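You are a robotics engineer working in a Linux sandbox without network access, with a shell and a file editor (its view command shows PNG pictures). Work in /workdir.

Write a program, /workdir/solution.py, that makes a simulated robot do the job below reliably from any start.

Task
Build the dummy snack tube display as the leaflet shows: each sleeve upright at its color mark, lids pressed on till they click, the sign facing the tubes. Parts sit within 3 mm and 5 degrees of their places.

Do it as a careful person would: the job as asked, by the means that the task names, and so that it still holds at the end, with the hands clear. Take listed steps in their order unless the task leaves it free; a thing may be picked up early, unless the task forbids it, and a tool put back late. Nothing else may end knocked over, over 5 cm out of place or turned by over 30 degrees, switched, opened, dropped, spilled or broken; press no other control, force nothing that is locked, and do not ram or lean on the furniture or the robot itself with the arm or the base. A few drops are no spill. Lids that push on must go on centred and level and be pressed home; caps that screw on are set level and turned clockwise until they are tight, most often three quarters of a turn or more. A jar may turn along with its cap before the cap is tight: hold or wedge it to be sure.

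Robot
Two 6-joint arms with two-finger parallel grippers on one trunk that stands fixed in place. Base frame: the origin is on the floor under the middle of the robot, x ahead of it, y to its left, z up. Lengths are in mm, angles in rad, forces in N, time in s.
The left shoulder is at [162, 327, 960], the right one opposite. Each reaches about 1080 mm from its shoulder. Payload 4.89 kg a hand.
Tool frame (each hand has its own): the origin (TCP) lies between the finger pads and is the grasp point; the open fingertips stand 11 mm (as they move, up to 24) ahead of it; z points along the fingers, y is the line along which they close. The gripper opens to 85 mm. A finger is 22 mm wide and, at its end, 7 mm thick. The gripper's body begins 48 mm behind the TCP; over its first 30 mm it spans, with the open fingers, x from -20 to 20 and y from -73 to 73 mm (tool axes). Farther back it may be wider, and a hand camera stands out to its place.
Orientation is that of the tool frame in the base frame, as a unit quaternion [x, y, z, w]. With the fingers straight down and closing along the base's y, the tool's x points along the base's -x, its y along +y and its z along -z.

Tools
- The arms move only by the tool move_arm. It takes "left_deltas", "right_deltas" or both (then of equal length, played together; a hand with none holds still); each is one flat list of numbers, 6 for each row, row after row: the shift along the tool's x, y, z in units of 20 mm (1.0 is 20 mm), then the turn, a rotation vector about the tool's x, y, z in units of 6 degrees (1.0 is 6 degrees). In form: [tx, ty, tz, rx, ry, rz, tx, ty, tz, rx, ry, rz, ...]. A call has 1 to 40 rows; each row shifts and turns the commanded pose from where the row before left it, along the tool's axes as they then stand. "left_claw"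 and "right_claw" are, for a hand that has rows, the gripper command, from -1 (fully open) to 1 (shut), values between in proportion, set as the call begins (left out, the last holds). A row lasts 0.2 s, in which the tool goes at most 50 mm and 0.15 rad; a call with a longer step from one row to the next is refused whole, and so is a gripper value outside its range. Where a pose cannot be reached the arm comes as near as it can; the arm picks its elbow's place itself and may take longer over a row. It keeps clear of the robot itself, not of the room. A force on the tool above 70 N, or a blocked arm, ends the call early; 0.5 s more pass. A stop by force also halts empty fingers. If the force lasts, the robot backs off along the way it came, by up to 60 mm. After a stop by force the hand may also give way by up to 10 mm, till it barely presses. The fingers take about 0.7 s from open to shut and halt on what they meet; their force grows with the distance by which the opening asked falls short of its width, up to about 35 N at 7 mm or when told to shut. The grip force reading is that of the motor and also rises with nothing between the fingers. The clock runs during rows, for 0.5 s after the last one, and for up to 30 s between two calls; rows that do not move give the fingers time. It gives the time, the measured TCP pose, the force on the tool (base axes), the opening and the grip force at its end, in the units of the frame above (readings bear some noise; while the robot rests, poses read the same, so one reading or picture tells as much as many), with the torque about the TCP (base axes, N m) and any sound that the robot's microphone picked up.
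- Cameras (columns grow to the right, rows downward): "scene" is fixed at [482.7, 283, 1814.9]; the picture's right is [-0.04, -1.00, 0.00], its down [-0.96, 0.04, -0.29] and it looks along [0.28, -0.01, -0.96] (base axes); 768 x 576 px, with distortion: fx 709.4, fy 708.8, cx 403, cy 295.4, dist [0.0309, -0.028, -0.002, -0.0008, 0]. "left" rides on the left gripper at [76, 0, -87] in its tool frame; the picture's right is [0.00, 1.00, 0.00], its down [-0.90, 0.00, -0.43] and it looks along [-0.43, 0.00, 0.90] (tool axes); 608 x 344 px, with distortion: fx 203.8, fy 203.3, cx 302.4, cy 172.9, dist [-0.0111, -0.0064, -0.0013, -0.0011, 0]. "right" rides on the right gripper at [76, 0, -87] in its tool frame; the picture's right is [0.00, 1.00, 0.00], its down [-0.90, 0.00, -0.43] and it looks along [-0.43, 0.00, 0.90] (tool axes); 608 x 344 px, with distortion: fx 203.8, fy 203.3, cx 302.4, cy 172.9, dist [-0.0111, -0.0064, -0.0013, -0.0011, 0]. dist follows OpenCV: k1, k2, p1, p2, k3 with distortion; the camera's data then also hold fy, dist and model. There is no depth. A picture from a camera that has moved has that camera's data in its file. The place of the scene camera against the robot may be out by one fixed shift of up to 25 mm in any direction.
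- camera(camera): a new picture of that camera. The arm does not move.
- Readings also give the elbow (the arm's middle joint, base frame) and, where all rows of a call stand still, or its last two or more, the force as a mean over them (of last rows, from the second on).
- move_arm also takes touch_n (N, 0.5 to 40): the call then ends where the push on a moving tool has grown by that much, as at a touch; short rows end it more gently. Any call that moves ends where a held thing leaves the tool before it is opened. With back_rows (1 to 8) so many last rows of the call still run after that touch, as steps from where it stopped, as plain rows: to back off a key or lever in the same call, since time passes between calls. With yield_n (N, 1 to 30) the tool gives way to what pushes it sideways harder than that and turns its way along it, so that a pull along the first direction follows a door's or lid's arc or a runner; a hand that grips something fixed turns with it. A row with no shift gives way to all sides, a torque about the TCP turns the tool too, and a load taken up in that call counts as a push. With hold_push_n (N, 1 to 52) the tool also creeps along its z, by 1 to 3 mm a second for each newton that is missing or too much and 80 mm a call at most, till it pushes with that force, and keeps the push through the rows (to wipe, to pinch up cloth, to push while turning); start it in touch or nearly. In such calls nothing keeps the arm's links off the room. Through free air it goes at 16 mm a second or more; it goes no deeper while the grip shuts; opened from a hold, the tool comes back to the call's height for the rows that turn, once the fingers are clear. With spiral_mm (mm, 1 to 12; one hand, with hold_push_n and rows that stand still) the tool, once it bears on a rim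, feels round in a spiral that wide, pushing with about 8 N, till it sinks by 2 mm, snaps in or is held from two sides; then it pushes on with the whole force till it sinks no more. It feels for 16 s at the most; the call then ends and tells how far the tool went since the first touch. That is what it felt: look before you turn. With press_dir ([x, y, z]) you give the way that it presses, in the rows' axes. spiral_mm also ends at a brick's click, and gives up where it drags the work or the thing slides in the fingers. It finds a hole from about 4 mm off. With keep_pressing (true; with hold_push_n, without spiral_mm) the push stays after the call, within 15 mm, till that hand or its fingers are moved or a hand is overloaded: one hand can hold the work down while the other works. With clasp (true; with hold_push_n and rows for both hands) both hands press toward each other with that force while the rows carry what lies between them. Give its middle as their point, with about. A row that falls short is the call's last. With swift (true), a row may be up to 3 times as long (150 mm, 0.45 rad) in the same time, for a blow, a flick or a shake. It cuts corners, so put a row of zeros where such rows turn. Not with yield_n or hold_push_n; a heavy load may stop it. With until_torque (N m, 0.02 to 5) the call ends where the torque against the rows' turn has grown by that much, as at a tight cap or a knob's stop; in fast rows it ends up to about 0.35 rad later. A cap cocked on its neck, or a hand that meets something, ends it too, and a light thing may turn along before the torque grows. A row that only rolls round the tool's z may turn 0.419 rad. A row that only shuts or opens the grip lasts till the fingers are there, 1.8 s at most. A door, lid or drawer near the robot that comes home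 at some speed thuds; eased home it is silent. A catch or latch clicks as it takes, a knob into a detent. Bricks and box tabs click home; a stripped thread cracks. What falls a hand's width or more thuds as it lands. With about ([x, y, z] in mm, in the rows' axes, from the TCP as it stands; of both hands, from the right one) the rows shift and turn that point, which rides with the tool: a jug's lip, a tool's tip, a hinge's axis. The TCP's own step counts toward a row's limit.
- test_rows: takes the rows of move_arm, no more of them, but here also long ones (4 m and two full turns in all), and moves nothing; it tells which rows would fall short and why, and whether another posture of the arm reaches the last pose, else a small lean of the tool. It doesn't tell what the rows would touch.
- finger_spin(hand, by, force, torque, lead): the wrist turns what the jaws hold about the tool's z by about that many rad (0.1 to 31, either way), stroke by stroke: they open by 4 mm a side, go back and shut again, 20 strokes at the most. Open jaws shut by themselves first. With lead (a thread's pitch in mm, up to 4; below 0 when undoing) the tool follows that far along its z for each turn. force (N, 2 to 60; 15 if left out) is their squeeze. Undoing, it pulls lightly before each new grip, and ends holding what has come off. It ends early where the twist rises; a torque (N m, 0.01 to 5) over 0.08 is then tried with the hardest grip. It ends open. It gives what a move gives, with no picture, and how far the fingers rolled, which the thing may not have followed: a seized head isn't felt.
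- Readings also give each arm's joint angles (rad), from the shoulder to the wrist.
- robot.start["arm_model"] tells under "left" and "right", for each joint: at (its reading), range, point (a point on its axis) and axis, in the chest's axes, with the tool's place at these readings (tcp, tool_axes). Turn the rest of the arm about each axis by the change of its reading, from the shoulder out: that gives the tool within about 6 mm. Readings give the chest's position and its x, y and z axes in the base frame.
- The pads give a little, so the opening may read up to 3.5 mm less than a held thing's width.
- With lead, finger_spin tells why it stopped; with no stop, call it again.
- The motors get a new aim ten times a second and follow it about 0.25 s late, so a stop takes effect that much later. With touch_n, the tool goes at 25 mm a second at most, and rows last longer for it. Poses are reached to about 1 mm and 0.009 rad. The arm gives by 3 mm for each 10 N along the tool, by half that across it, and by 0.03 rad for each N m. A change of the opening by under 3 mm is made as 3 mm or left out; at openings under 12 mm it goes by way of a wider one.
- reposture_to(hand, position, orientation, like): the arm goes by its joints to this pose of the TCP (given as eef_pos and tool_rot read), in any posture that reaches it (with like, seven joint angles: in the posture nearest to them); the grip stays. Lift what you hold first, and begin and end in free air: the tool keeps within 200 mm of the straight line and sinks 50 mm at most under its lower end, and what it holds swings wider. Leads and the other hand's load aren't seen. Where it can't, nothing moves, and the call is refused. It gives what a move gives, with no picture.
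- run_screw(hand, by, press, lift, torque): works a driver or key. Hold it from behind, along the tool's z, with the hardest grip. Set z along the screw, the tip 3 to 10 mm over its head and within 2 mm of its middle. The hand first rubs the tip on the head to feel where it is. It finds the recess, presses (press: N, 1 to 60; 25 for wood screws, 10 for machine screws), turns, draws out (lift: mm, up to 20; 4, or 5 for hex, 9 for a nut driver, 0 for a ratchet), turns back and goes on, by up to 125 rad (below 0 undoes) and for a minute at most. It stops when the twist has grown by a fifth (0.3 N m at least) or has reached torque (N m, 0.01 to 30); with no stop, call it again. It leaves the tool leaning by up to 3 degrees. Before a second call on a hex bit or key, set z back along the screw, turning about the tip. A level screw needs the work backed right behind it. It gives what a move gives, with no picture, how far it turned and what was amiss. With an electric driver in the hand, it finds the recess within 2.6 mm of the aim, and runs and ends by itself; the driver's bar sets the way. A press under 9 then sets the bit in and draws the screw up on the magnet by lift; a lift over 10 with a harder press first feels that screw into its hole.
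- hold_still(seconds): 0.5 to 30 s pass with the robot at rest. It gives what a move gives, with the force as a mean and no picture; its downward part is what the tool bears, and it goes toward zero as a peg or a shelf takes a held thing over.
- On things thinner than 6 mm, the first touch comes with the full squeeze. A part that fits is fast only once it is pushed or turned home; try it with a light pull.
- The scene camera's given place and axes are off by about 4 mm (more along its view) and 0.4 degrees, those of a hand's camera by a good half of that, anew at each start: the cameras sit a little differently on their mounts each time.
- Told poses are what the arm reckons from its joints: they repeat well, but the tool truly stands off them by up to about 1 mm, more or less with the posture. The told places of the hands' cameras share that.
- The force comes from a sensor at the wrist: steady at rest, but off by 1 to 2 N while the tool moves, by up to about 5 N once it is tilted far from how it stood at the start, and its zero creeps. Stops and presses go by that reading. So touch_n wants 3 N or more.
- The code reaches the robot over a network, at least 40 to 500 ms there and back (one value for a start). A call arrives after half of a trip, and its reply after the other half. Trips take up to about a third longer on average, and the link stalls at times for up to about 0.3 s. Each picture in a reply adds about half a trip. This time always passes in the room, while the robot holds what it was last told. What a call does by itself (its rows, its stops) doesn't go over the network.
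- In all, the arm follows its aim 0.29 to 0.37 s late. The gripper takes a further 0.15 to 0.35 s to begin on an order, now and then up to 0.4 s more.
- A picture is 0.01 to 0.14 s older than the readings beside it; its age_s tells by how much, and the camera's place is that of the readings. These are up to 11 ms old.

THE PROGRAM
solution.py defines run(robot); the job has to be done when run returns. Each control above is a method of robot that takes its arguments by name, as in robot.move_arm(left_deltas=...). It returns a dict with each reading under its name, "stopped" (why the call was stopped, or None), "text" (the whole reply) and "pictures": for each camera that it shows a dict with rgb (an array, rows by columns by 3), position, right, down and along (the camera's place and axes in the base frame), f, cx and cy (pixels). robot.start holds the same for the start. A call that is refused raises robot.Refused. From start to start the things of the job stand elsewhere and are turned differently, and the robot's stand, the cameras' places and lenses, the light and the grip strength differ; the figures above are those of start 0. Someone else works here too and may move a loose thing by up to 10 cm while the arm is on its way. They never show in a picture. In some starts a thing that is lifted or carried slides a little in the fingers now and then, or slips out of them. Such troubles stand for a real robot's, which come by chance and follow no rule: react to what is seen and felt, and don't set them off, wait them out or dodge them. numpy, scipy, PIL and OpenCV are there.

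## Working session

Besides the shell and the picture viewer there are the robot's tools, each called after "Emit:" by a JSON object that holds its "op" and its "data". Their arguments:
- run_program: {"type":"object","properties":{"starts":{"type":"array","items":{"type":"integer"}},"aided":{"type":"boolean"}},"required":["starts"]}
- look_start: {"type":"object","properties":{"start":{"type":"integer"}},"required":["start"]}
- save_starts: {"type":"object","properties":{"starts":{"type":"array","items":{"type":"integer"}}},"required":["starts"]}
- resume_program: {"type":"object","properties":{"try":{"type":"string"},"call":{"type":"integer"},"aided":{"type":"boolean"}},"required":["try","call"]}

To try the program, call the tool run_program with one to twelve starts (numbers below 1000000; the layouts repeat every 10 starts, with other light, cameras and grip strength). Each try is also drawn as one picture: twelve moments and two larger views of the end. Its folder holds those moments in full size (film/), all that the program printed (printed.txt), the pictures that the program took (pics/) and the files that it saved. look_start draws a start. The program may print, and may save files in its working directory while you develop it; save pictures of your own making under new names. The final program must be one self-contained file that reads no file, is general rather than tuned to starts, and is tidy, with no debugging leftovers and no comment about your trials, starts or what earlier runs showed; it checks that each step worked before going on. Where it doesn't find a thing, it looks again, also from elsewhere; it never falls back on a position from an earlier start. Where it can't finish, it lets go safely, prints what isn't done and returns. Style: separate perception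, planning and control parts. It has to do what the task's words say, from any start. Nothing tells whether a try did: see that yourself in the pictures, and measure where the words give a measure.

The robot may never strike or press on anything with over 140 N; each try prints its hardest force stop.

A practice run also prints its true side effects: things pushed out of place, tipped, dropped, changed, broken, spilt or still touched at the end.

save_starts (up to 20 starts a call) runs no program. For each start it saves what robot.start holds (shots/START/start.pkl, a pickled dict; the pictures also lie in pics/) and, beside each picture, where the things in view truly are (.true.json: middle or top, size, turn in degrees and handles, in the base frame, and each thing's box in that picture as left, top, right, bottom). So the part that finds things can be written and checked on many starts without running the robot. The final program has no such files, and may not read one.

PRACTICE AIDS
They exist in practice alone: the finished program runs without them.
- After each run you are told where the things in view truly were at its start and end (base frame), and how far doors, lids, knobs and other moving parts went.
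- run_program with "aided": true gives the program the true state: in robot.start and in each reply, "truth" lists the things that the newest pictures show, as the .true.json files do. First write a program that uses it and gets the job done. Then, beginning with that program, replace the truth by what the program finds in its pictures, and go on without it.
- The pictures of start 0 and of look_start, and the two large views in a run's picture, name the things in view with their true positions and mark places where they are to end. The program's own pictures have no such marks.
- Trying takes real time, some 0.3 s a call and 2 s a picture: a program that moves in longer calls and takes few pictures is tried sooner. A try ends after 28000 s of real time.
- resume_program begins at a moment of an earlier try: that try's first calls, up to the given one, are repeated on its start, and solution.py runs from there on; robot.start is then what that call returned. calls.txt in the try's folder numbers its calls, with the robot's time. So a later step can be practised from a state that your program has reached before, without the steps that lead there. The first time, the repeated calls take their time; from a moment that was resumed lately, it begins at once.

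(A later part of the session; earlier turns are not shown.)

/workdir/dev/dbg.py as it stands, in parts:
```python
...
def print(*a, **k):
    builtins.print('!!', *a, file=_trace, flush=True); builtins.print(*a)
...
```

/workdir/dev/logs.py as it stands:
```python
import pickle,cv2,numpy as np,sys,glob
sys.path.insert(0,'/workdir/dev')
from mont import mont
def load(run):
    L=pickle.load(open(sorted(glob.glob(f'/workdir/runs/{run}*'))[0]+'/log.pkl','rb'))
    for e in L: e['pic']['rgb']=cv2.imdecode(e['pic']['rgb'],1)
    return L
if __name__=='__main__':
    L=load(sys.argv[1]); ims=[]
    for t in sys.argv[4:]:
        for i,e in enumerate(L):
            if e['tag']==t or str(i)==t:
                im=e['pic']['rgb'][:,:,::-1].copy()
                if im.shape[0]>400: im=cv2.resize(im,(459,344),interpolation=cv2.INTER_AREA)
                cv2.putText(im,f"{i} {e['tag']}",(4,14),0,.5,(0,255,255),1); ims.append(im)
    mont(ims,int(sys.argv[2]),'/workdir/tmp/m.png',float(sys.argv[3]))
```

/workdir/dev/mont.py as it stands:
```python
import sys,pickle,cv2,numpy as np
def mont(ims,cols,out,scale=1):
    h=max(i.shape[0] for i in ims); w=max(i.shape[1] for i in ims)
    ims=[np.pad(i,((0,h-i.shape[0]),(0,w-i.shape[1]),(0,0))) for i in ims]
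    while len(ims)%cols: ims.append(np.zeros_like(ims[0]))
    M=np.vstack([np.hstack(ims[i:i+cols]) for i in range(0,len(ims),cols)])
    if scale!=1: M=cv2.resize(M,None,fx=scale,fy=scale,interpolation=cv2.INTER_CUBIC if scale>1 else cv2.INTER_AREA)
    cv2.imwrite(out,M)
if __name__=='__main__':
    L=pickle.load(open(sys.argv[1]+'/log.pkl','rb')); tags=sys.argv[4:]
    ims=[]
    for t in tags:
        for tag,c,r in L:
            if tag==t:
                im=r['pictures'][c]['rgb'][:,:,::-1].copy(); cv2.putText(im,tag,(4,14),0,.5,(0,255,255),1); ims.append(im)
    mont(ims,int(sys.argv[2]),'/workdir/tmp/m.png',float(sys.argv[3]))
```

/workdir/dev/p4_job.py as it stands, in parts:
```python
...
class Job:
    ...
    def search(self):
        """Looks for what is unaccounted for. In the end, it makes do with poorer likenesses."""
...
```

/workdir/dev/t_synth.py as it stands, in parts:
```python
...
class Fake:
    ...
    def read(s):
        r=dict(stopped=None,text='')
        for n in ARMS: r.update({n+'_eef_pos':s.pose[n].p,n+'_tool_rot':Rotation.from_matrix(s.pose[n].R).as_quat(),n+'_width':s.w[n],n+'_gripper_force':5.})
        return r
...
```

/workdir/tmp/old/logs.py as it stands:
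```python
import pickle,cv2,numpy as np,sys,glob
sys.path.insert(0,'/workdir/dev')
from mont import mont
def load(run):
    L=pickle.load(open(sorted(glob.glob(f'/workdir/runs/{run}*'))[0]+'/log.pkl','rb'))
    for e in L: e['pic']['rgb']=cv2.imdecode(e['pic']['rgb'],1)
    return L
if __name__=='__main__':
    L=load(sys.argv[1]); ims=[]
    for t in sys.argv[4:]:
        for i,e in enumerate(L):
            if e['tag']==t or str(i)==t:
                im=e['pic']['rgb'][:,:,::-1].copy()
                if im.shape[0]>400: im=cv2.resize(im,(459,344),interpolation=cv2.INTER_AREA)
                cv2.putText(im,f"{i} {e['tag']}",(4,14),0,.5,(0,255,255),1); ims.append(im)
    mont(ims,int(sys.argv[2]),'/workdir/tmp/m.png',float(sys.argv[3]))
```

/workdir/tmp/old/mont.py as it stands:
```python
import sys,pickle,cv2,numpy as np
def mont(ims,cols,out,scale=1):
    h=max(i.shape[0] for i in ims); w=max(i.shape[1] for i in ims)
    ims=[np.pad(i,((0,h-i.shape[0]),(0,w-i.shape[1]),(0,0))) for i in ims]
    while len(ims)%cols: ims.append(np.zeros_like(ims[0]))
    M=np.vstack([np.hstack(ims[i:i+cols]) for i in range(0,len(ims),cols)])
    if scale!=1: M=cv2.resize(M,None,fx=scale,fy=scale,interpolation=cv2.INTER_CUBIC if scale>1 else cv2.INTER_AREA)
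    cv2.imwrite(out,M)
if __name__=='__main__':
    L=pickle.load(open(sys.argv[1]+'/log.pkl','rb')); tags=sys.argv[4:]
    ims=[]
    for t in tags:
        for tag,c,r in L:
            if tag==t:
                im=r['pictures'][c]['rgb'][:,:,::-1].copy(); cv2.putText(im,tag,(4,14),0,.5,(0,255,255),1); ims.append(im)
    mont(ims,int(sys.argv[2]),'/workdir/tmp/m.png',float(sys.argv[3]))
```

```bash
cd /workdir/dev; sed -n 1,330p p1_world.py
```

```text
def small_motion(values):
    return Frame(np.array(values[:3], float), turn(values[3:6]))


def refit(sightings, frame, pivot, spread, reaches=(4.0, 2.5, 1.5, 1.5)):
    """Fits a thing's frame to its edges. Returns the frame and the fit.

    The spread tells how far it may shift along and turn about the pivot's axes, and the glow.
    """
    free = np.flatnonzero(spread)

    def placed(values):
        full = np.zeros(7)
        full[free] = values
        return pivot @ small_motion(full) @ pivot.inverse() @ frame, full[6]

    def model(values):
        moved, glow = placed(values)
        return [(sighting.view.frame.inverse() @ moved, glow) for sighting in sightings]

    fit = adjust(sightings, model, np.array(spread, float)[free], reaches)
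    return placed(fit.values)[0], fit


def rate(view, kind, frame, depth):
    """How well a thing with this frame suits the picture, and the share of its outline that is in sight."""
    edges, share = edge_scores(view, kind, frame.p[None], frame.R, depth)
    return edges[0] * math.sqrt(color_scores(view, kind, frame.p[None], frame.R, depth, glare=True)[0]), share[0]


def facing_pixels(view, frame, points, normals, depth, least_cosine=0.08):
    """The pixels of those of a thing's points that are in sight and face the camera."""
    local = view.frame.to_local(frame.to_world(points))
    facing = (unit(frame.to_local(view.frame.p) - points) * normals).sum(-1) > least_cosine
    return view.lens(local[view.unhidden(local, depth) & facing])


def color_counts(view, frame, points, normals, depth):
    """How many of those show each of the sleeves' colours."""
    pixels = facing_pixels(view, frame, points, normals, depth)
    return np.array([view.at(view.colors[name], pixels).sum() for name in COLORS], float)


def side_colors(view, sleeve, depth, heights=(20, 35, 50, 65, 75)):
    normals = np.array([heading(angle) for angle in np.arange(36) * np.pi / 18 for _ in heights])
    points = SHAPES["sleeve"].radius * normals + np.outer(np.tile(heights, 36), UP)
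    return color_counts(view, sleeve.frame, points, normals, depth)


def end_evidence(view, part, depth):
    """How clearly a picture shows that a part lies this way round, not end for end; 1 or -1 is clear.

    A sleeve has a silver band round its foot, a core has a dark bore in its foot.
    """
    top, evidence = SHAPES[part.kind].height, 0.0
    if part.kind == "sleeve":
        at_top, at_foot = (side_colors(view, part, depth, heights).max()
                           for heights in ((top - 2.5, top - 4), (2.5, 4)))
        evidence = (at_top - at_foot) / 30
    ring = np.array([heading(angle) for angle in np.arange(12) * np.pi / 6])
    for z, side in ((0.0, -1), (top, 1)) if part.kind == "core" else ():
        middle, rim = (view.at(view.rgb, facing_pixels(view, part.frame, radius * ring + z * UP, side * UP, depth, 0.2))
                       for radius in (CORE_BORE - 6, CORE_BORE + 6))
        if min(len(middle), len(rim)) > 8:
            evidence += side * math.tanh((middle.mean() / (rim.mean() + 1) - 0.86) / 0.1)
    return evidence


FOUND = 0.6         # the least score of a thing that is found anew
FAINT = 0.35        # the same, where nothing better is found
STILL_THERE = 0.42  # the least score of a thing that is seen where it is expected
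PART_HEIGHT = 86.0  # no part stands taller on the table


class World:
    """What is known of the table, kept up to date from the pictures."""

    def __init__(self):
        self.table_z = NOMINAL_TABLE_Z
        self.cameras = {"scene": Calibration(30.0), "left": Calibration(2.5), "right": Calibration(2.5)}
        self.stand = self.leaflet = self.rest = self.sign = None
        self.stand_home = None          # the stand's frame as measured from many sides
        self.marks = None               # the colour at each pocket
        self.loose = []                 # the parts that are not yet in the display
        self.stacks = ([], [], [])      # the parts at each pocket, from the bottom up
        self.held = self.holder = self.grip = None      # a thing, the hand's name, its frame in the tool's
        self.last_seen = None           # the place of the thing that was last missed
        self.fell_from = 0.0            # the height of its top over the table
        self.ruled_out = []             # (kind, place) of what looked like a part and was none
        self.trodden = []               # places on which things have stood: the table spans them

    def things(self, without=()):
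        every = [self.stand, self.leaflet, self.rest, self.sign, *self.loose, *itertools.chain(*self.stacks)]
        return [thing for thing in every if thing and thing is not self.held and thing not in without]

    def lacking(self, kind):
        """How many parts of a kind are unaccounted for."""
        return 3 - sum(thing.kind == kind for thing in itertools.chain(self.loose, *self.stacks))

    def is_complete(self):
        return self.stand and self.sign and not any(self.lacking(kind) for kind in SHAPES)

    def headroom(self):
        """The height over the table below which there may be something that is not where it is thought to be."""
        if not (self.sign and self.sign.sure):
            return SIGN_HEIGHT + 40
        if self.marks is None or self.is_complete() and all(part.sure for part in self.loose):
            return PART_HEIGHT + 18
        return max(PART_HEIGHT + STAND_HEIGHT, self.fell_from) + 15

    def open_pockets(self, kind):
        """Those at which a part of this kind comes next."""
        return [index for index, stack in enumerate(self.stacks) if len(stack) == list(SHAPES).index(kind)]

    def pocket(self, index):
        """The middle of a pocket's floor."""
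        return self.stand.frame.to_world([POCKET_X[index], POCKET_Y, STAND_HEIGHT - POCKET_DEPTH])

    def seat(self, index, kind):
        """Where the foot of the next part at a pocket belongs: centred on the part that is there."""
        stack = self.stacks[index]
        middle = stack[-1].frame.p if stack else self.pocket(index)
        return np.r_[middle[:2], self.pocket(index)[2] + SHAPES[kind].seat]

    def slot(self):
        """The frame of the sign once it is home."""
        return self.stand.frame @ Frame(np.array([0.0, SLOT_Y, STAND_HEIGHT - SLOT_DEPTH]))

    def ground(self, step, near=None, within=750.0):
        """A grid of points on the table's plane, or on the stand where that is."""
        if self.stand is None:
            return grid(np.arange(350, 1200, step), np.arange(-1150, 1150, step), [self.table_z])
        offsets = grid(*[np.arange(-within, within, step)] * 2, [0])
        return self.ground_under((self.stand.frame.p if near is None else near)
                                 + offsets[np.linalg.norm(offsets, axis=1) < within])

    def work_area(self, step, rim=0.0):
        """A grid of points on the table between the places on which things have stood, and within a rim round those."""
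        hull = cv2.convexHull(np.array(self.trodden)[:, :2].astype(np.float32))
        places = np.array([p for p in self.ground(step) if cv2.pointPolygonTest(hull, (p[0], p[1]), True) >= -rim])
        return places * [1, 1, 0] + self.table_z * UP

    def ground_under(self, points, inset=0.0):
        """The points of the table, or of the stand's top, under these."""
        below = points * [1, 1, 0] + self.table_z * UP
        return below + np.multiply.outer(self.stand.distance(below + STAND_HEIGHT / 2 * UP) < -inset, STAND_HEIGHT * UP)

    def stands_free(self, part):
        """Whether a part stands upright on the table."""
        return part.frame.tilt < 0.01 and abs(part.frame.p[2] - self.table_z) < 1.5

    def move_stand(self, frame):
        """The parts in the display go along."""
        change = frame @ self.stand.frame.inverse()
        for thing in [self.stand, *itertools.chain(*self.stacks)]:
            thing.frame = change @ thing.frame

    def take_up(self, thing, holder, grip):
        self.held, self.holder, self.grip = thing, holder, grip

    def let_go(self):
        """Takes note that the held thing is out of the fingers, and returns it."""
        thing = self.held
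        self.held = self.holder = self.grip = None
        return thing

    def doubt(self, thing):
        """Takes note that a thing may have been moved, or have fallen from where it was."""
        thing.sure, self.last_seen = False, thing.centre
        self.fell_from = thing.surface()[:, 2].max() - self.table_z

    def rule_out(self, part):
        """Takes note that a part is not where it was thought to be, and so is unaccounted for."""
        self.loose.remove(part)
        self.ruled_out.append((part.kind, part.centre))

    def stack(self, part, index):
        part.sure = True
        self.loose.remove(part)
        self.stacks[index].append(part)

    def unstack(self, index):
        self.loose.append(self.stacks[index].pop())
        self.doubt(self.loose[-1])

    # ---- finding what is not known

    def survey(self, view, least=FOUND):
        """Looks for all that is unaccounted for."""
        if self.stand is None:
            self.stand = self._find_one(view, "stand", self.ground(8.0))
            if self.stand is None:
                return
        if self.leaflet is None:
            self.leaflet = self._find_one(view, "leaflet", self.ground(12.0, within=600.0), LEAFLET_LEAN)
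        if self.rest is None and self.sign is None:
            ground = self.ground(7.0)
            self.rest = self._find_one(view, "rest", ground[ground[:, 2] < self.table_z + 1], least=0.55)
            self.sign = self.rest and Thing("sign", self.rest.frame.shifted(REST_FLOOR * UP), self.rest.error)
        self._find_parts(view, least)

    def _find_one(self, view, kind, ground, tilt=0.0, least=0.65):
        found = find(view, kind, ground, view.depth_of(self.things()), tilt, 3)
        return Thing(kind, found[0][1], view.error(found[0][1].p)) if found and found[0][0] > least else None

    def _find_parts(self, view, least):
        """Once the work has begun, what is found wants a closer look.

        A part that was missed may have fallen over, and near its last place a poorer likeness will do.
        """
        begun, depth, ground = self.marks is not None, view.depth_of(self.things()), self.ground(4.0)
        ground, missed = ground[view.error(ground) < view.calibration.slack + 4.5], self.last_seen is not None
        found = [(score + 0.2 * (missed and math.dist(frame.p[:2], self.last_seen[:2]) < 200),
                  Thing(kind, frame, view.error(frame.p) + 1, not begun))
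                 for kind in SHAPES if self.lacking(kind)
                 for tilt in (0.0,) + (begun and (missed or least < FOUND)) * FALLEN_TILTS[kind]
                 for score, frame in find(view, kind, ground, depth, tilt, self.lacking(kind) + 4)]
        for score, part in sorted(found, key=lambda pair: -pair[0]):
            crowded = any(thing.distance(part.centre) < 6 for thing in self.things())
            ruled_out = any(kind == part.kind and math.dist(place, part.centre) < 40 for kind, place in self.ruled_out)
            if score < least or not self.lacking(part.kind) or crowded or ruled_out:
                continue
            self.measure(view, part)
            if not begun:
                self.trodden.append(part.frame.p)
            elif part.color and part.color in [thing.color for thing in self.things()]:
                continue
            self.loose.append(part)

    def locate(self, part, views):
        """Finds how a doubted part lies, near where it was. If it is not there, it is unaccounted for."""
        kind, shape = part.kind, SHAPES[part.kind]
        stacked = [other for other in itertools.chain(*self.stacks) if other.kind != kind]
        depths = [view.depth_of(self.things([part, *stacked])) for view in views]
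        tries = []
        for rough in self._rough_frames(part, views, depths):
            for frame in (rough, rough @ upside_down(shape.height))[:1 + (shape.height > 40)]:
                guess = Thing(kind, frame, 1.0)
                guess.frame = refit([Sighting(view, kind, depth) for view, depth in zip(views, depths)], frame,
                                    Frame(guess.centre, frame.R), [3, 3, 3, 0.1, 0.1, 0, 0.3], (3.0, 2.0, 1.5, 1.5))[0]
                tries.append((self._credit(guess, views, depths), guess))
        score, guess = max(tries, key=lambda pair: pair[0])
        if score < STILL_THERE:
            self.rule_out(part)
            return False
        part.error, part.sure, part.votes = 1.0, True, guess.votes
        self.ruled_out.clear()
        for index in self.open_pockets(kind):
            if self.is_seated(guess, index):
                part.frame = Frame(np.r_[guess.frame.p[:2], self.seat(index, kind)[2]])
                self.stack(part, index)
                return True
        part.frame = self._settled(guess, views, depths)
        return True

    def check_ends(self, part, views):
        """Turns a part's frame end for end if the views show it so. Tells whether they are clear about that."""
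        evidence = sum(end_evidence(view, part, view.depth_of(self.things([part]))) for view in views)
        if evidence < 0:
            part.frame = part.frame @ upside_down(SHAPES[part.kind].height)
        return abs(evidence) > 0.6

    def is_seated(self, part, index):
        """Whether a part is home at a pocket. A weight on the pocket's rim is only a little higher, at one side."""
        off = part.frame.p - self.seat(index, part.kind)
        highest = off[2] + SHAPES[part.kind].radius * math.sin(part.frame.tilt)
        return (part.upright and np.linalg.norm(off) < 3.5 and (part.kind != "weight" or highest < 2.6)
                and (part.kind != "sleeve" or part.color == self.marks[index]))

    def _rough_frames(self, part, views, depths):
        """Frames that suit the views: bred from ways to rest, to be seated or to lean, and from any pose at all."""
        kind, ground = part.kind, self.ground(4.0, part.centre, 135.0)
        groups = [[frame for view, depth in zip(views, depths) for _, frame in find(view, kind, ground, depth, tilt, 2)]
                  for tilt in (0.0,) + FALLEN_TILTS[kind]]
        groups += [[Frame(self.seat(index, kind)) for index in self.open_pockets(kind)],
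                   [frame for frame in leaning(kind, self.stand) if math.dist(frame.p[:2], part.centre[:2]) < 150]]
        for group in filter(None, groups):
            yield swarm(views, depths, kind, np.array([Thing(kind, frame).centre for frame in group]),
                        np.array([frame.R[:, 2] for frame in group]))
        random = np.random.default_rng(0)
        centres = np.r_[part.centre[:2], self.table_z] + random.uniform((-90, -90, 8), (90, 90, 160), (30000, 3))
        yield swarm(views, depths, kind, centres, random.normal(size=centres.shape))

    def _credit(self, guess, views, depths):
        """How well a guess at a part suits the views; nothing if it can't be so.

        Glare may wash out an upright part in one of the views. Any other pose has to suit them all.
        """
        if guess.kind == "lid" and guess.frame.tilt > np.pi / 2:
            guess.frame = guess.frame @ upside_down(SHAPES["lid"].height)
        points = guess.surface()
        sunk = (np.maximum(self.ground_under(points, 4.0)[:, 2] - POCKET_DEPTH, self.table_z) - points[:, 2]).max()
        seated = any(self.is_seated(guess, index) for index in self.open_pockets(guess.kind))
        known = any(other.kind == guess.kind and other.sure and other.distance(guess.centre) < 3
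                    for other in self.things())
        if known or not seated and sunk > (3.5 if guess.kind == "weight" else 5):
            return 0.0
        ratings = sorted(rate(view, guess.kind, guess.frame, depth) for view, depth in zip(views, depths))
        scores, shares = np.array(ratings).T
        score = np.average(scores, weights=np.minimum(np.arange(len(scores)) + 0.5, 1))
        if guess.frame.tilt > 0.2:
            score = (scores[shares > 0.6] + 0.15).min(initial=score)
        if guess.kind == "sleeve":
            guess.votes = sum(side_colors(view, guess, depth) for view, depth in zip(views, depths))
            if guess.color is None:
                return 0.0
        return score + 0.15 * math.tanh(sum(end_evidence(view, guess, depth) for view, depth in zip(views, depths)))

    def _settled(self, part, views, depths):
        """A part's frame, set right on the ground if the views agree with that."""
        kind, frame = part.kind, Frame(part.frame.p, axes_along(part.frame.R[:, 2]))
        for tilt in (0.0, np.pi / 2, np.pi):
            rested = Thing(kind, resting(kind, self.ground_under(part.centre), frame.yaw, tilt))
            askew, gap = abs(frame.tilt - tilt), np.linalg.norm(rested.centre - part.centre)
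            if askew < 0.15 and gap < 7:
                rested.frame = refit([Sighting(view, kind, depth) for view, depth in zip(views, depths)], rested.frame,
                                     Frame(rested.centre), [4, 4, 0, 0, 0, 0.1 * math.sin(tilt), 0.3])[0]
                poorer = self._credit(part, views, depths) - self._credit(rested, views, depths)
                if poorer < 0.05 or askew < 0.07 and gap < 2.5:
                    return rested.frame
        return frame

    # ---- following what is known

    def measure(self, view, part, least_share=0.45):
        """Fits a resting part anew. Tells whether it is there, or None if too little of it is in sight."""
        depth, error = view.depth_of(self.things([part])), view.error(part.frame.p)
        if rate(view, part.kind, part.frame, depth)[1] < least_share:
```

```bash
cd /workdir/runs; sed -n '/--- step 12 /,/--- step 17 /p' 054_start242/trace.txt | cut -c1-210; cd ../dev; python3 - <<'E'
from lib import *
L=load('054_start242'); last=None
for i,e in enumerate(L):
    s=[(t['centre'],t['yaw']) for t in e['truth'] if t['name']=='display stand']
    if s and s!=last: print(i,e['tag'],s); last=s
E
```

```text
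--- step 12 call 141: adding a core
== left core  [710.8 684.4 781.4] yaw/lean [80.  0.] to [805.2 218.4 871.7] [80.  0.] cost 0
 . 347.3 add_part/take l n11 open=72 p[711.5 684.1 868.7] e[ 0.7 -0.3  0. ] r[ 0  0 -5] F[ 0.6 -0.7  0.1]  w72.0/0.0  
 # 57 left add_part/take cpu 61
 . 351.3 add_part/take l n5 touch=8 p[710.3 684.  812.9] e[-0.3 -0.3 -0.7] r[ 1  6 -1] F[-0.1 -0.5  0.4]  w72.0/0.0  
 # 58 left add_part/take cpu 61
   measure core [710.6 684.4 781.4] True e0.7 err[-0.4  0.4  0.4] tilt 0
 . 353.8 add_part/take l n3 open=28 p[710.4 684.3 813.1] e[0.  0.1 0.3] r[ 0  3 -6] F[ 0.1 -0.8  0.4]  w47.2/35.2  
 # 59 left add_part/take cpu 61
   measure core [710.1 684.5 781.4] True e0.7 err[0.1 0.5 0.4] tilt 0
 . 356.4 take/carry l n3  p[710.6 684.  833. ] e[ 0.2 -0.3 -0.1] r[ 0  0 -1] F[-0.1 -1.6 -2. ]  w47.2/35.4  
 . 365.4 take/carry l n40  p[790.6 220.2 890.7] e[-14.7   1.7  19. ] r[-1 -3 11] F[ 0.7 -1.1 -1.4]  w47.2/34.5  
 . 367.6 take/carry l n6  p[805.5 219.2 882.2] e[ 0.2  0.7 10.5] r[  6 -12   2] F[-2.4  0.1 17.8]  w47.2/34.6  
 # 60 left insert/line_up cpu 62
   measure_held True SLID [-7.5  0.2 21.5] 4.7 err[ 1.  -0.6  0. ] tilt 3
!! adding a core: the core has slid far in the fingers
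--- step 13 call 151: getting clear
--- step 14 call 151: putting a core aside
 . 370.5 put_aside/carry l n3  p[806.  219.4 892.4] e[ 0.2  0.1 -9.9] r[-3 -2  1] F[ 0.8 -0.8 -1. ]  w47.2/35.2  
 . 373.7 put_aside/carry l n11  p[666.9 164.8 835.6] e[-0.3 -0.3 -9. ] r[-5 -1  2] F[ 0.6 -1.1 -0.6]  w47.2/34.8  
 . 375.2 put_aside/set_down l n2 touch=4 p[667.5 164.8 834.8] e[ 0.3 -0.3 -6. ] r[-3 -2  4] F[ 0.7 -0.7  1. ]  w47.2/35.1 TOUCH 
 . 377.2 set_down/release l n3 open=60 p[667.5 164.8 834.8] e[0. 0. 0.] r[-3 -2  4] F[ 0.9 -0.6  0.3]  w60.4/0.1  
 . 379.5 set_down/release l n7  p[666.4 159.9 894.7] e[-0.3 -0.1  0.1] r[-3 -2  4] F[ 1.1 -0.9 -0.6]  w60.4/0.1  
--- step 15 call 156: examining a part
 . 383.9 examine/look_at l n17  p[590.9 208.3 907.6] e[-0.2 -0.3  0.4] r[-3 -5  1] F[0.8 0.1 1.1]  w60.4/0.2  
 # 61 left examine/look_at cpu 63
 . 389.1 examine/look_at l n18  p[669.9  96.2 907.1] e[-0.2  0.5 -0.1] r[-3  1  1] F[ 1.1 -1.   0.3]  w60.4/0.0  
 # 62 left examine/look_at cpu 63
 . 397.1 examine/look_at l n33  p[724.8 243.4 906.9] e[ 0.6 -0.8 -0.3] r[-9 -1 -4] F[-0.5 -1.2  0.2]  w60.4/0.1  
 # 63 left examine/look_at cpu 63
   locate True n3 core  [668.9 180.2 781.4] tilt 0 err[-0.1 -0.8  0.4] tilt 0 (8s)
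--- step 16 call 162: adding a core
== left core  [668.9 180.2 781.4] yaw/lean [102.9   0. ] to [805.2 218.4 871.7] [100.   0.] cost 0
 . 414.3 add_part/take l n35 open=72 p[668.6 181.  868.6] e[-0.3  0.7 -0.1] r[2 0 1] F[ 0.7 -0.5 -0.6]  w72.4/0.1  
 # 64 left add_part/take cpu 71
 . 418.2 add_part/take l n5 touch=8 p[669.  180.3 813.5] e[ 0.1 -0.5 -0.1] r[1 2 1] F[ 0.6 -0.9  0.7]  w72.4/0.1  
 # 65 left add_part/take cpu 72
   measure core [668.5 180.9 781.4] True e0.7 err[-0.5 -0.1  0.4] tilt 0
 . 420.9 add_part/take l n3 open=28 p[668.6 180.3 814. ] e[-0.1  0.   0.2] r[0 2 0] F[ 0.3 -0.3  0.8]  w47.2/35.3  
 # 66 left add_part/take cpu 72
   measure core [668.3 180.8 781.4] True e0.7 err[-0.7 -0.2  0.4] tilt 0
 . 423.2 take/carry l n3  p[668.5 180.4 833.3] e[-0.1  0.1 -0.6] r[0 4 0] F[-0.4 -0.8 -1. ]  w47.2/34.4  
 . 426.6 take/carry l n12  p[805.1 218.2 871.3] e[-0.1 -0.2 -0.4] r[ 4 -1 -1] F[ 0.3 -0.7 -0.5]  w47.2/34.6  
 # 67 left insert/line_up cpu 72
   measure_held True same err[-1.  -0.2  0.1] tilt 0
   measure_stand False [819.8 305.3 740.2] -90.37 err[-7.2 -0.7  0.7] tilt 0
!! adding a core: the stand is not where it was
--- step 17 call 171: getting clear
0 try_step/get_bearings [([820.0, 306.0, 751.0], -90.0)]
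60 insert/line_up [([827.0, 306.0, 751.0], -88.0)]
```

```bash
cd /workdir/dev; sed -n 330,448p p1_world.py; sed -n '/def line_up(self/,/def insert(self/p' p4_job.py
```

```text
        if rate(view, part.kind, part.frame, depth)[1] < least_share:
            return None
        slack = 1.5 * max(min(part.error, 5.0), min(error, 5.0)) + 1
        reach = np.clip(slack * view.focal[0] / np.linalg.norm(part.centre - view.frame.p), 3, 7)
        frame, fit = refit([Sighting(view, part.kind, depth)], part.frame, Frame(part.centre),
                           [slack, slack, 0, 0, 0, 0 if part.upright else 0.1, 0.3], (reach, 2.5, 1.5, 1.5))
        score, share = rate(view, part.kind, frame, depth)
        if score < STILL_THERE and (fit.match < 0.55 or error > 1.5):
            return False if share > 0.75 and score < 0.25 and fit.match < 0.45 else None
        if error <= part.error + 0.3 or np.linalg.norm(frame.p - part.frame.p) > slack:
            part.frame, part.error = frame, error
        if part.kind == "sleeve":
            part.votes = part.votes + side_colors(view, part, depth)
        return True

    def review(self, view):
        """Checks the loose parts that are well in sight, doubting those that are gone. Returns those seen."""
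        seen = []
        for part in self.loose:
            near = part is not self.held and part.sure and view.error(part.frame.p) < view.calibration.slack + 4
            there = self.measure(view, part) if near else None
            if there:
                seen.append(part)
            elif there is False:
                self.doubt(part)
        return seen

    def measure_stand(self, view, also=()):
        """Fits the stand anew in a hand's view. Tells whether it is seen.

        Unless the picture clearly shows that it has moved, it is taken to be near its home.
        """
        depth, home = view.depth_of(self.things() + list(also)), self.stand_home
        if home:
            frame, fit = self._fit_stand(view, depth, home, [1.2, 1.2, 0.5, 0, 0, 0.005])
            moved = np.abs(Thing("stand", frame).surface() - Thing("stand", home).surface()).max()
            if fit.count > 25 and fit.match > (0.45 if moved < 2 else 0.7):
                self.move_stand(frame)
                self.stand_home = frame if moved > 3 else home
            if fit.count <= 25 or fit.match > 0.45:
                return True
        places = grid(*[np.arange(-130, 131, 8.0)] * 2, [0]) + self.stand.frame.p
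        roughs = [self.stand.frame] + [frame for _, frame in find(view, "stand", places, depth, 0.0, 2)]
        tries = [self._fit_stand(view, depth, rough, [3, 3, 1 if home else 4, 0, 0, 0.02]) for rough in roughs]
        frame, fit = max(tries, key=lambda pair: pair[1].match * (pair[1].count > 40))
        if fit.count <= 40 or fit.match < 0.7:
            return False
        self.move_stand(frame)
        self.stand_home = home and frame
        return True

    @staticmethod
    def _fit_stand(view, depth, rough, slack):
        return refit([Sighting(view, "stand", depth)], rough, rough, slack + [0.3], (6.0, 3.0, 2.0, 1.5, 1.5))

    def register(self, view, slack):
        """Corrects the place of a view's camera by the stand. Tells whether that is seen well enough."""
        rough, depth = view.frame, view.depth_of(self.things() + [self.held] * bool(self.held))
        fit = adjust([Sighting(view, "stand", depth)],
                     lambda values: [((rough @ small_motion(values)).inverse() @ self.stand.frame, values[6])],
                     [slack] * 3 + [0.005] * 3 + [0.3], (4.0, 3.0, 2.0, 1.5))
        if fit.match > 0.45:
            view.frame = rough @ small_motion(fit.values)
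        return fit.match > 0.45

    def calibrate_hand(self, name, views):
        """Fits the true place of a hand's camera to several views of the stand; the first time also the stand's."""
        stand, first = self.stand.frame, self.stand_home is None
        sightings = [Sighting(view, "stand", view.depth_of(self.things())) for view in views]

        def placed(values):
            return Frame(stand.p + values[:3], turn_z(values[3]) @ stand.R)

        def model(values):
            frame, correction = placed(values), small_motion(values[4:10])
            return [((view.told @ correction @ small_motion(own)).inverse() @ frame, own[6])
                    for view, own in zip(views, values[10:].reshape(-1, 7))]

        of_stand = [6, 6, 6, 0.03] if first else [0.01, 0.01, 0.01, 0.0001]
        of_camera, of_view = [3, 3, 3, 0.006, 0.006, 0.006], [0.2, 0.2, 0.2, 0.0007, 0.0007, 0.0007, 0.4]
        fit = adjust(sightings, model, of_stand + of_camera + of_view * len(views), (9.0, 6.0, 3.0, 2.0, 1.5, 1.5))
        if fit.match < (0.87 if first else 0.75):
            return False
        self.cameras[name] = Calibration(0.0 if first else 1.0, small_motion(fit.values[4:10]))
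        self.move_stand(placed(fit.values))
        self.stand_home, self.table_z = self.stand.frame, self.stand.frame.p[2]
        for view in views:
            view.frame, view.calibration = view.told @ self.cameras[name].correction, self.cameras[name]
        return True

    def align_scene(self, view, stand_as_seen):
        """Corrects the scene camera, and all that it has found, by the stand's true place."""
        shift = self.stand.frame.p - stand_as_seen
        for thing in self.things([self.stand]):
            thing.frame, thing.error = thing.frame.shifted(shift), 4.0
        rough = view.frame = view.frame.shifted(shift)
        self.register(view, 15.0)
        self.cameras["scene"] = view.calibration = Calibration(2.0, view.told.inverse() @ view.frame)
        for thing, tilt in [(self.leaflet, LEAFLET_LEAN), (self.rest, 0.0)] + [(part, 0.0) for part in self.loose]:
            if thing:
                ray = rough.to_local(thing.centre) @ view.frame.R.T
                place = view.frame.p + ray * (thing.centre[2] - view.frame.p[2]) / ray[2]
                thing.frame = resting(thing.kind, np.r_[place[:2], self.table_z], thing.frame.yaw, tilt)
        if self.rest:
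            self.sign.frame = self.rest.frame.shifted(REST_FLOOR * UP)
        self.trodden = [thing.frame.p for thing in self.things()]

    def read_marks(self, views):
        counts = np.zeros((3, len(COLORS)))
        for view in views:
            depth = view.depth_of(self.things())
            for index, x in enumerate(POCKET_X):
                points = grid(x + np.linspace(-20, 20, 5), MARK_Y + np.array([-2, 2]), [STAND_HEIGHT])
                counts[index] += color_counts(view, self.stand.frame, points, UP, depth)
        order = max(itertools.permutations(range(3)), key=lambda order: counts[range(3), order].sum())
        if (counts[range(3), order] > 5).sum() >= 2:
            self.marks = [COLORS[index] for index in order]
        return self.marks

    def line_up(self, index, offset):
        """Brings the held part upright and just over its seat."""
        world, hand, part = self.world, self.hand, self.world.held
        shape = SHAPES[part.kind]
        for _ in range(5):
            if not hand.holds(self.grasp.width):
                raise Lost(f"the {part.kind} has left the fingers")
            view = self.look(hand)
            if not world.measure_held(view, hand.frame):
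                raise Trouble(f"the {part.kind} is not seen in the fingers")
            if part.frame.tilt > 0.21 or np.linalg.norm((world.grip @ self.grasp.frame).p) > 14:
                raise Trouble(f"the {part.kind} has slid far in the fingers")
            if not world.measure_stand(view, [part]):
                raise Trouble("the stand is not where it was")
            error = world.seat(index, part.kind) + offset + (shape.entry - shape.seat + 3.5) * UP - part.frame.p
            if np.linalg.norm(error[:2]) > 25:
                raise Trouble("the stand has been moved")
            if part.frame.tilt > 0.025:
                level = np.cross(part.frame.R[:, 2], UP)
                hand.line(hand.aim.turned(level, part.frame.p).shifted(error + 5 * UP), step=8.0, rest=2)
            elif np.linalg.norm(error[:2]) > 0.6 or abs(error[2]) > 2.5:
                hand.shift(error, step=6.0, rest=2)
            else:
                hand.aim = hand.aim.shifted(np.r_[error[:2], 0])
                return

    def insert(self, index):
```

```bash
cd /workdir; cd runs; grep -h "measure_held True SLID" 0[345]*/trace.txt | sed 's/.*SLID //; s/err.*//' | awk '{print}' | tr '\n' ';' | cut -c1-3000
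```

```text
[-0.3 -0.2 -5.7] 0.1 ;[-0.5 -0.  -5.1] 0.8 ;[ 0.2 -0.1 -5.7] 0.7 ;[-2.5  0.2  2.7] 0.0 ;[-3.4  0.1 -1.9] 2.5 ;[-1.3  0.   0.8] 0.1 ;[-43.3   0.1 -17.9] 32.9 ;[-0.2 -0.1  0.7] 0.6 ;[ 3.3 -0.  -3.6] 1.8 ;[-1.8  0.   2.1] 0.0 ;[-3.4 -0.   8.7] 8.6 ;[ 0.5  0.1 -0.9] 0.0 ;[ 0.7  0.1 -1.2] 0.0 ;[ 0.5  0.  -0.5] 0.0 ;[-0.5  0.2  0.7] 0.1 ;[-1.   0.2  0.8] 1.6 ;[-2.1  0.1 -4.3] 0.0 ;[-0.6 -1.8  2.9] 0.2 ;[-4.7  0.1 -2.5] 0.1 ;[-1.   0.   1.3] 0.0 ;[-0.7 -0.2  1.7] 0.8 ;[-0.6 -0.   1.8] 0.9 ;[-0.9  0.2  1.5] 0.0 ;[-0.7  0.1  1.8] 0.0 ;[-0.7  0.2  1.2] 0.1 ;[-0.5  0.   0.6] 0.0 ;[ 0.4 -0.1 -0. ] 0.4 ;[-1.7  0.1  1.3] 0.0 ;[-2.5  0.1  1.4] 0.0 ;[ 0.5 -0.3 -1.9] 0.1 ;[ 0.5 -0.  -1.6] 0.1 ;[-1.7  0.1 -0.1] 0.0 ;[-0.6 -0.1  0.7] 0.8 ;[ 0.7 -0.  -0.5] 0.0 ;[-2.8  0.6 -5.5] 0.1 ;[-0.8 -0.  -0.2] 1.0 ;[ 0.7 -0.1 -0.6] 0.1 ;[-3.4  0.3 -1.4] 0.1 ;[ 3.4  0.6 -7. ] 0.8 ;[-5.1  0.   4. ] 0.1 ;[  4.4   0.2 -12. ] 0.0 ;[-4.6  0.2 11.3] 2.1 ;[-2.8  0.3 21.9] 1.2 ;[-35.2   0.1  14.6] 24.4 ;[4.3 0.2 1.1] 0.0 ;[ 0.3 -0.   0.1] 0.4 ;[ 0.4  0.1 -0.6] 0.0 ;[ 1.9 -0.6 -0.4] 0.1 ;[-1.1 -0.1  1. ] 0.0 ;[-0.4  0.   0.4] 0.0 ;[ 1.8  0.5 -0.2] 0.1 ;[-0.1 -0.   2.6] 0.0 ;[-2.   0.1  2.5] 0.0 ;[ 0.8 -0.  -0.4] 0.0 ;[ 0.8  0.2 -1.1] 0.0 ;[-14.2  -0.3   1.4] 4.9 ;[ 1.   0.1 -1.2] 0.8 ;[-0.4  0.3  0.6] 0.0 ;[17.5 -0.4  0.4] 4.8 ;[-15.8   1.   -6.1] 4.8 ;[-13.7   0.1   7.2] 5.2 ;[16.2 -0.   0.4] 4.9 ;[ 11.8  -0.2 -13. ] 5.8 ;[-12.3   1.   10.4] 6.1 ;[ 12.9  -0.  -14.5] 7.4 ;[-13.5   1.2  15. ] 7.6 ;[  8.3  -0.  -10.7] 5.9 ;[-9.9  0.9 12.1] 6.5 ;[-1.2  0.   0.8] 0.1 ;[-0.4 -0.2  0.3] 0.8 ;[-1.5 -0.1 -0.2] 1.2 ;[-0.5 -0.  -0.8] 7.5 ;[ 0.6 -0.  -0.3] 0.0 ;[-0.3  0.1  1. ] 4.1 ;[ 0.2 -0.  -0.2] 0.0 ;[-0.6 -0.1  3.4] 0.0 ;[0.1 0.1 6.3] 1.1 ;[ 0.5 -0.2 -0.1] 0.0 ;[ 0.6  0.1 -0.9] 0.0 ;[ 0.  -0.1  0.9] 0.9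 ;[-0.1 -0.1  0.9] 0.0 ;[-7.5  0.2 21.5] 4.7 ;[-1.8 -0.4 20.7] 0.2 ;[  0.7  -0.1 -10.1] 0.8 ;[37.6  0.1  9.7] 18.5 ;[ 0.5  0.1 -1.2] 0.0 ;[-0.  -0.   0.6] 0.7 ;
```

```bash
cd /workdir/runs; python3 - <<'E'
import glob,re,collections
tot=collections.Counter(); ev=collections.Counter(); seen=set()
for p in sorted(glob.glob('0*/trace.txt')):
    txt=open(p).read()
    if 'FAULT' in txt or p[:3]<'017': continue
    s=''; t0=None; cur=None; out=[]
    for l in txt.split('\n'):
        m=re.match(r' \. (\S+) (\S+) (\w) n',l)
        if m:
            t=float(m[1]); tag=m[2]
            if 'open=' in l and tag.endswith('grip_sign') and 'open=0' in l: cur='S'; out.append('S'); t0=t
            if 'open=' in l and tag.endswith('/take') and re.search(r'n3 open',l): out.append(cur0); cur=cur0; t0=t
            if 'left the tool' in l and out: out[-1]=out[-1].upper()+f'!({t-t0:.0f})'
        if l.startswith('== '): cur0=l.split()[2][0]
        if l.startswith('!!') and 'slid far' in l and out: out[-1]=out[-1].upper()+'~'
        if l.startswith('!!') and 'has left the fingers' in l and out: out[-1]=out[-1].upper()+'?'
    line=''.join(out)
    st=p.split('/')[0]
    if re.search('[!~?]',line): print(st,line)
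    for o in out:
        k=o[0].lower() if o!='S' and not (o[0]=='S' and o is out[-1]) else 'S'
        tot[k]+=1
print(tot)
E
```

```text
017_start23 [!(2)[[[[[[[gpb[[[
017_start26 [[[[[[!(5)[pbg[[[!(5)[
017_start28 [[[[!(4)[[[pgb[[[
021_start30 W!(3)wwwcC!(4)ccssslllS
021_start31 W!(5)
021_start34 W!(2)wwwcccssslllSS
026_start46 wwwcccsS!(0)S?S!(0)S?sslllS
026_start48 wwwcccS!(0)S?sS?S?S?sS?
026_start49 wwwwW!(2)www
032_start46 W!(2)wwW!(6)wcccsssssssS!(0)sssssssssssssssssssssssssssssS?
041_start67 W!(4)wW!(3)W!(3)wwcC~C~ccssslllS
049_start211 wwW!(5)wcccssslllS
049_start218 wW!(2)wwcccssslllS
054_start242 W!(2)wW!(3)wwccC~cC~cccccccc
054_start247 wwwcccssS~slllS
Counter({'s': 268, 'w': 193, 'c': 192, 'l': 164, 'S': 109, '[': 68, 'g': 7, 'p': 7, 'b': 7})
```

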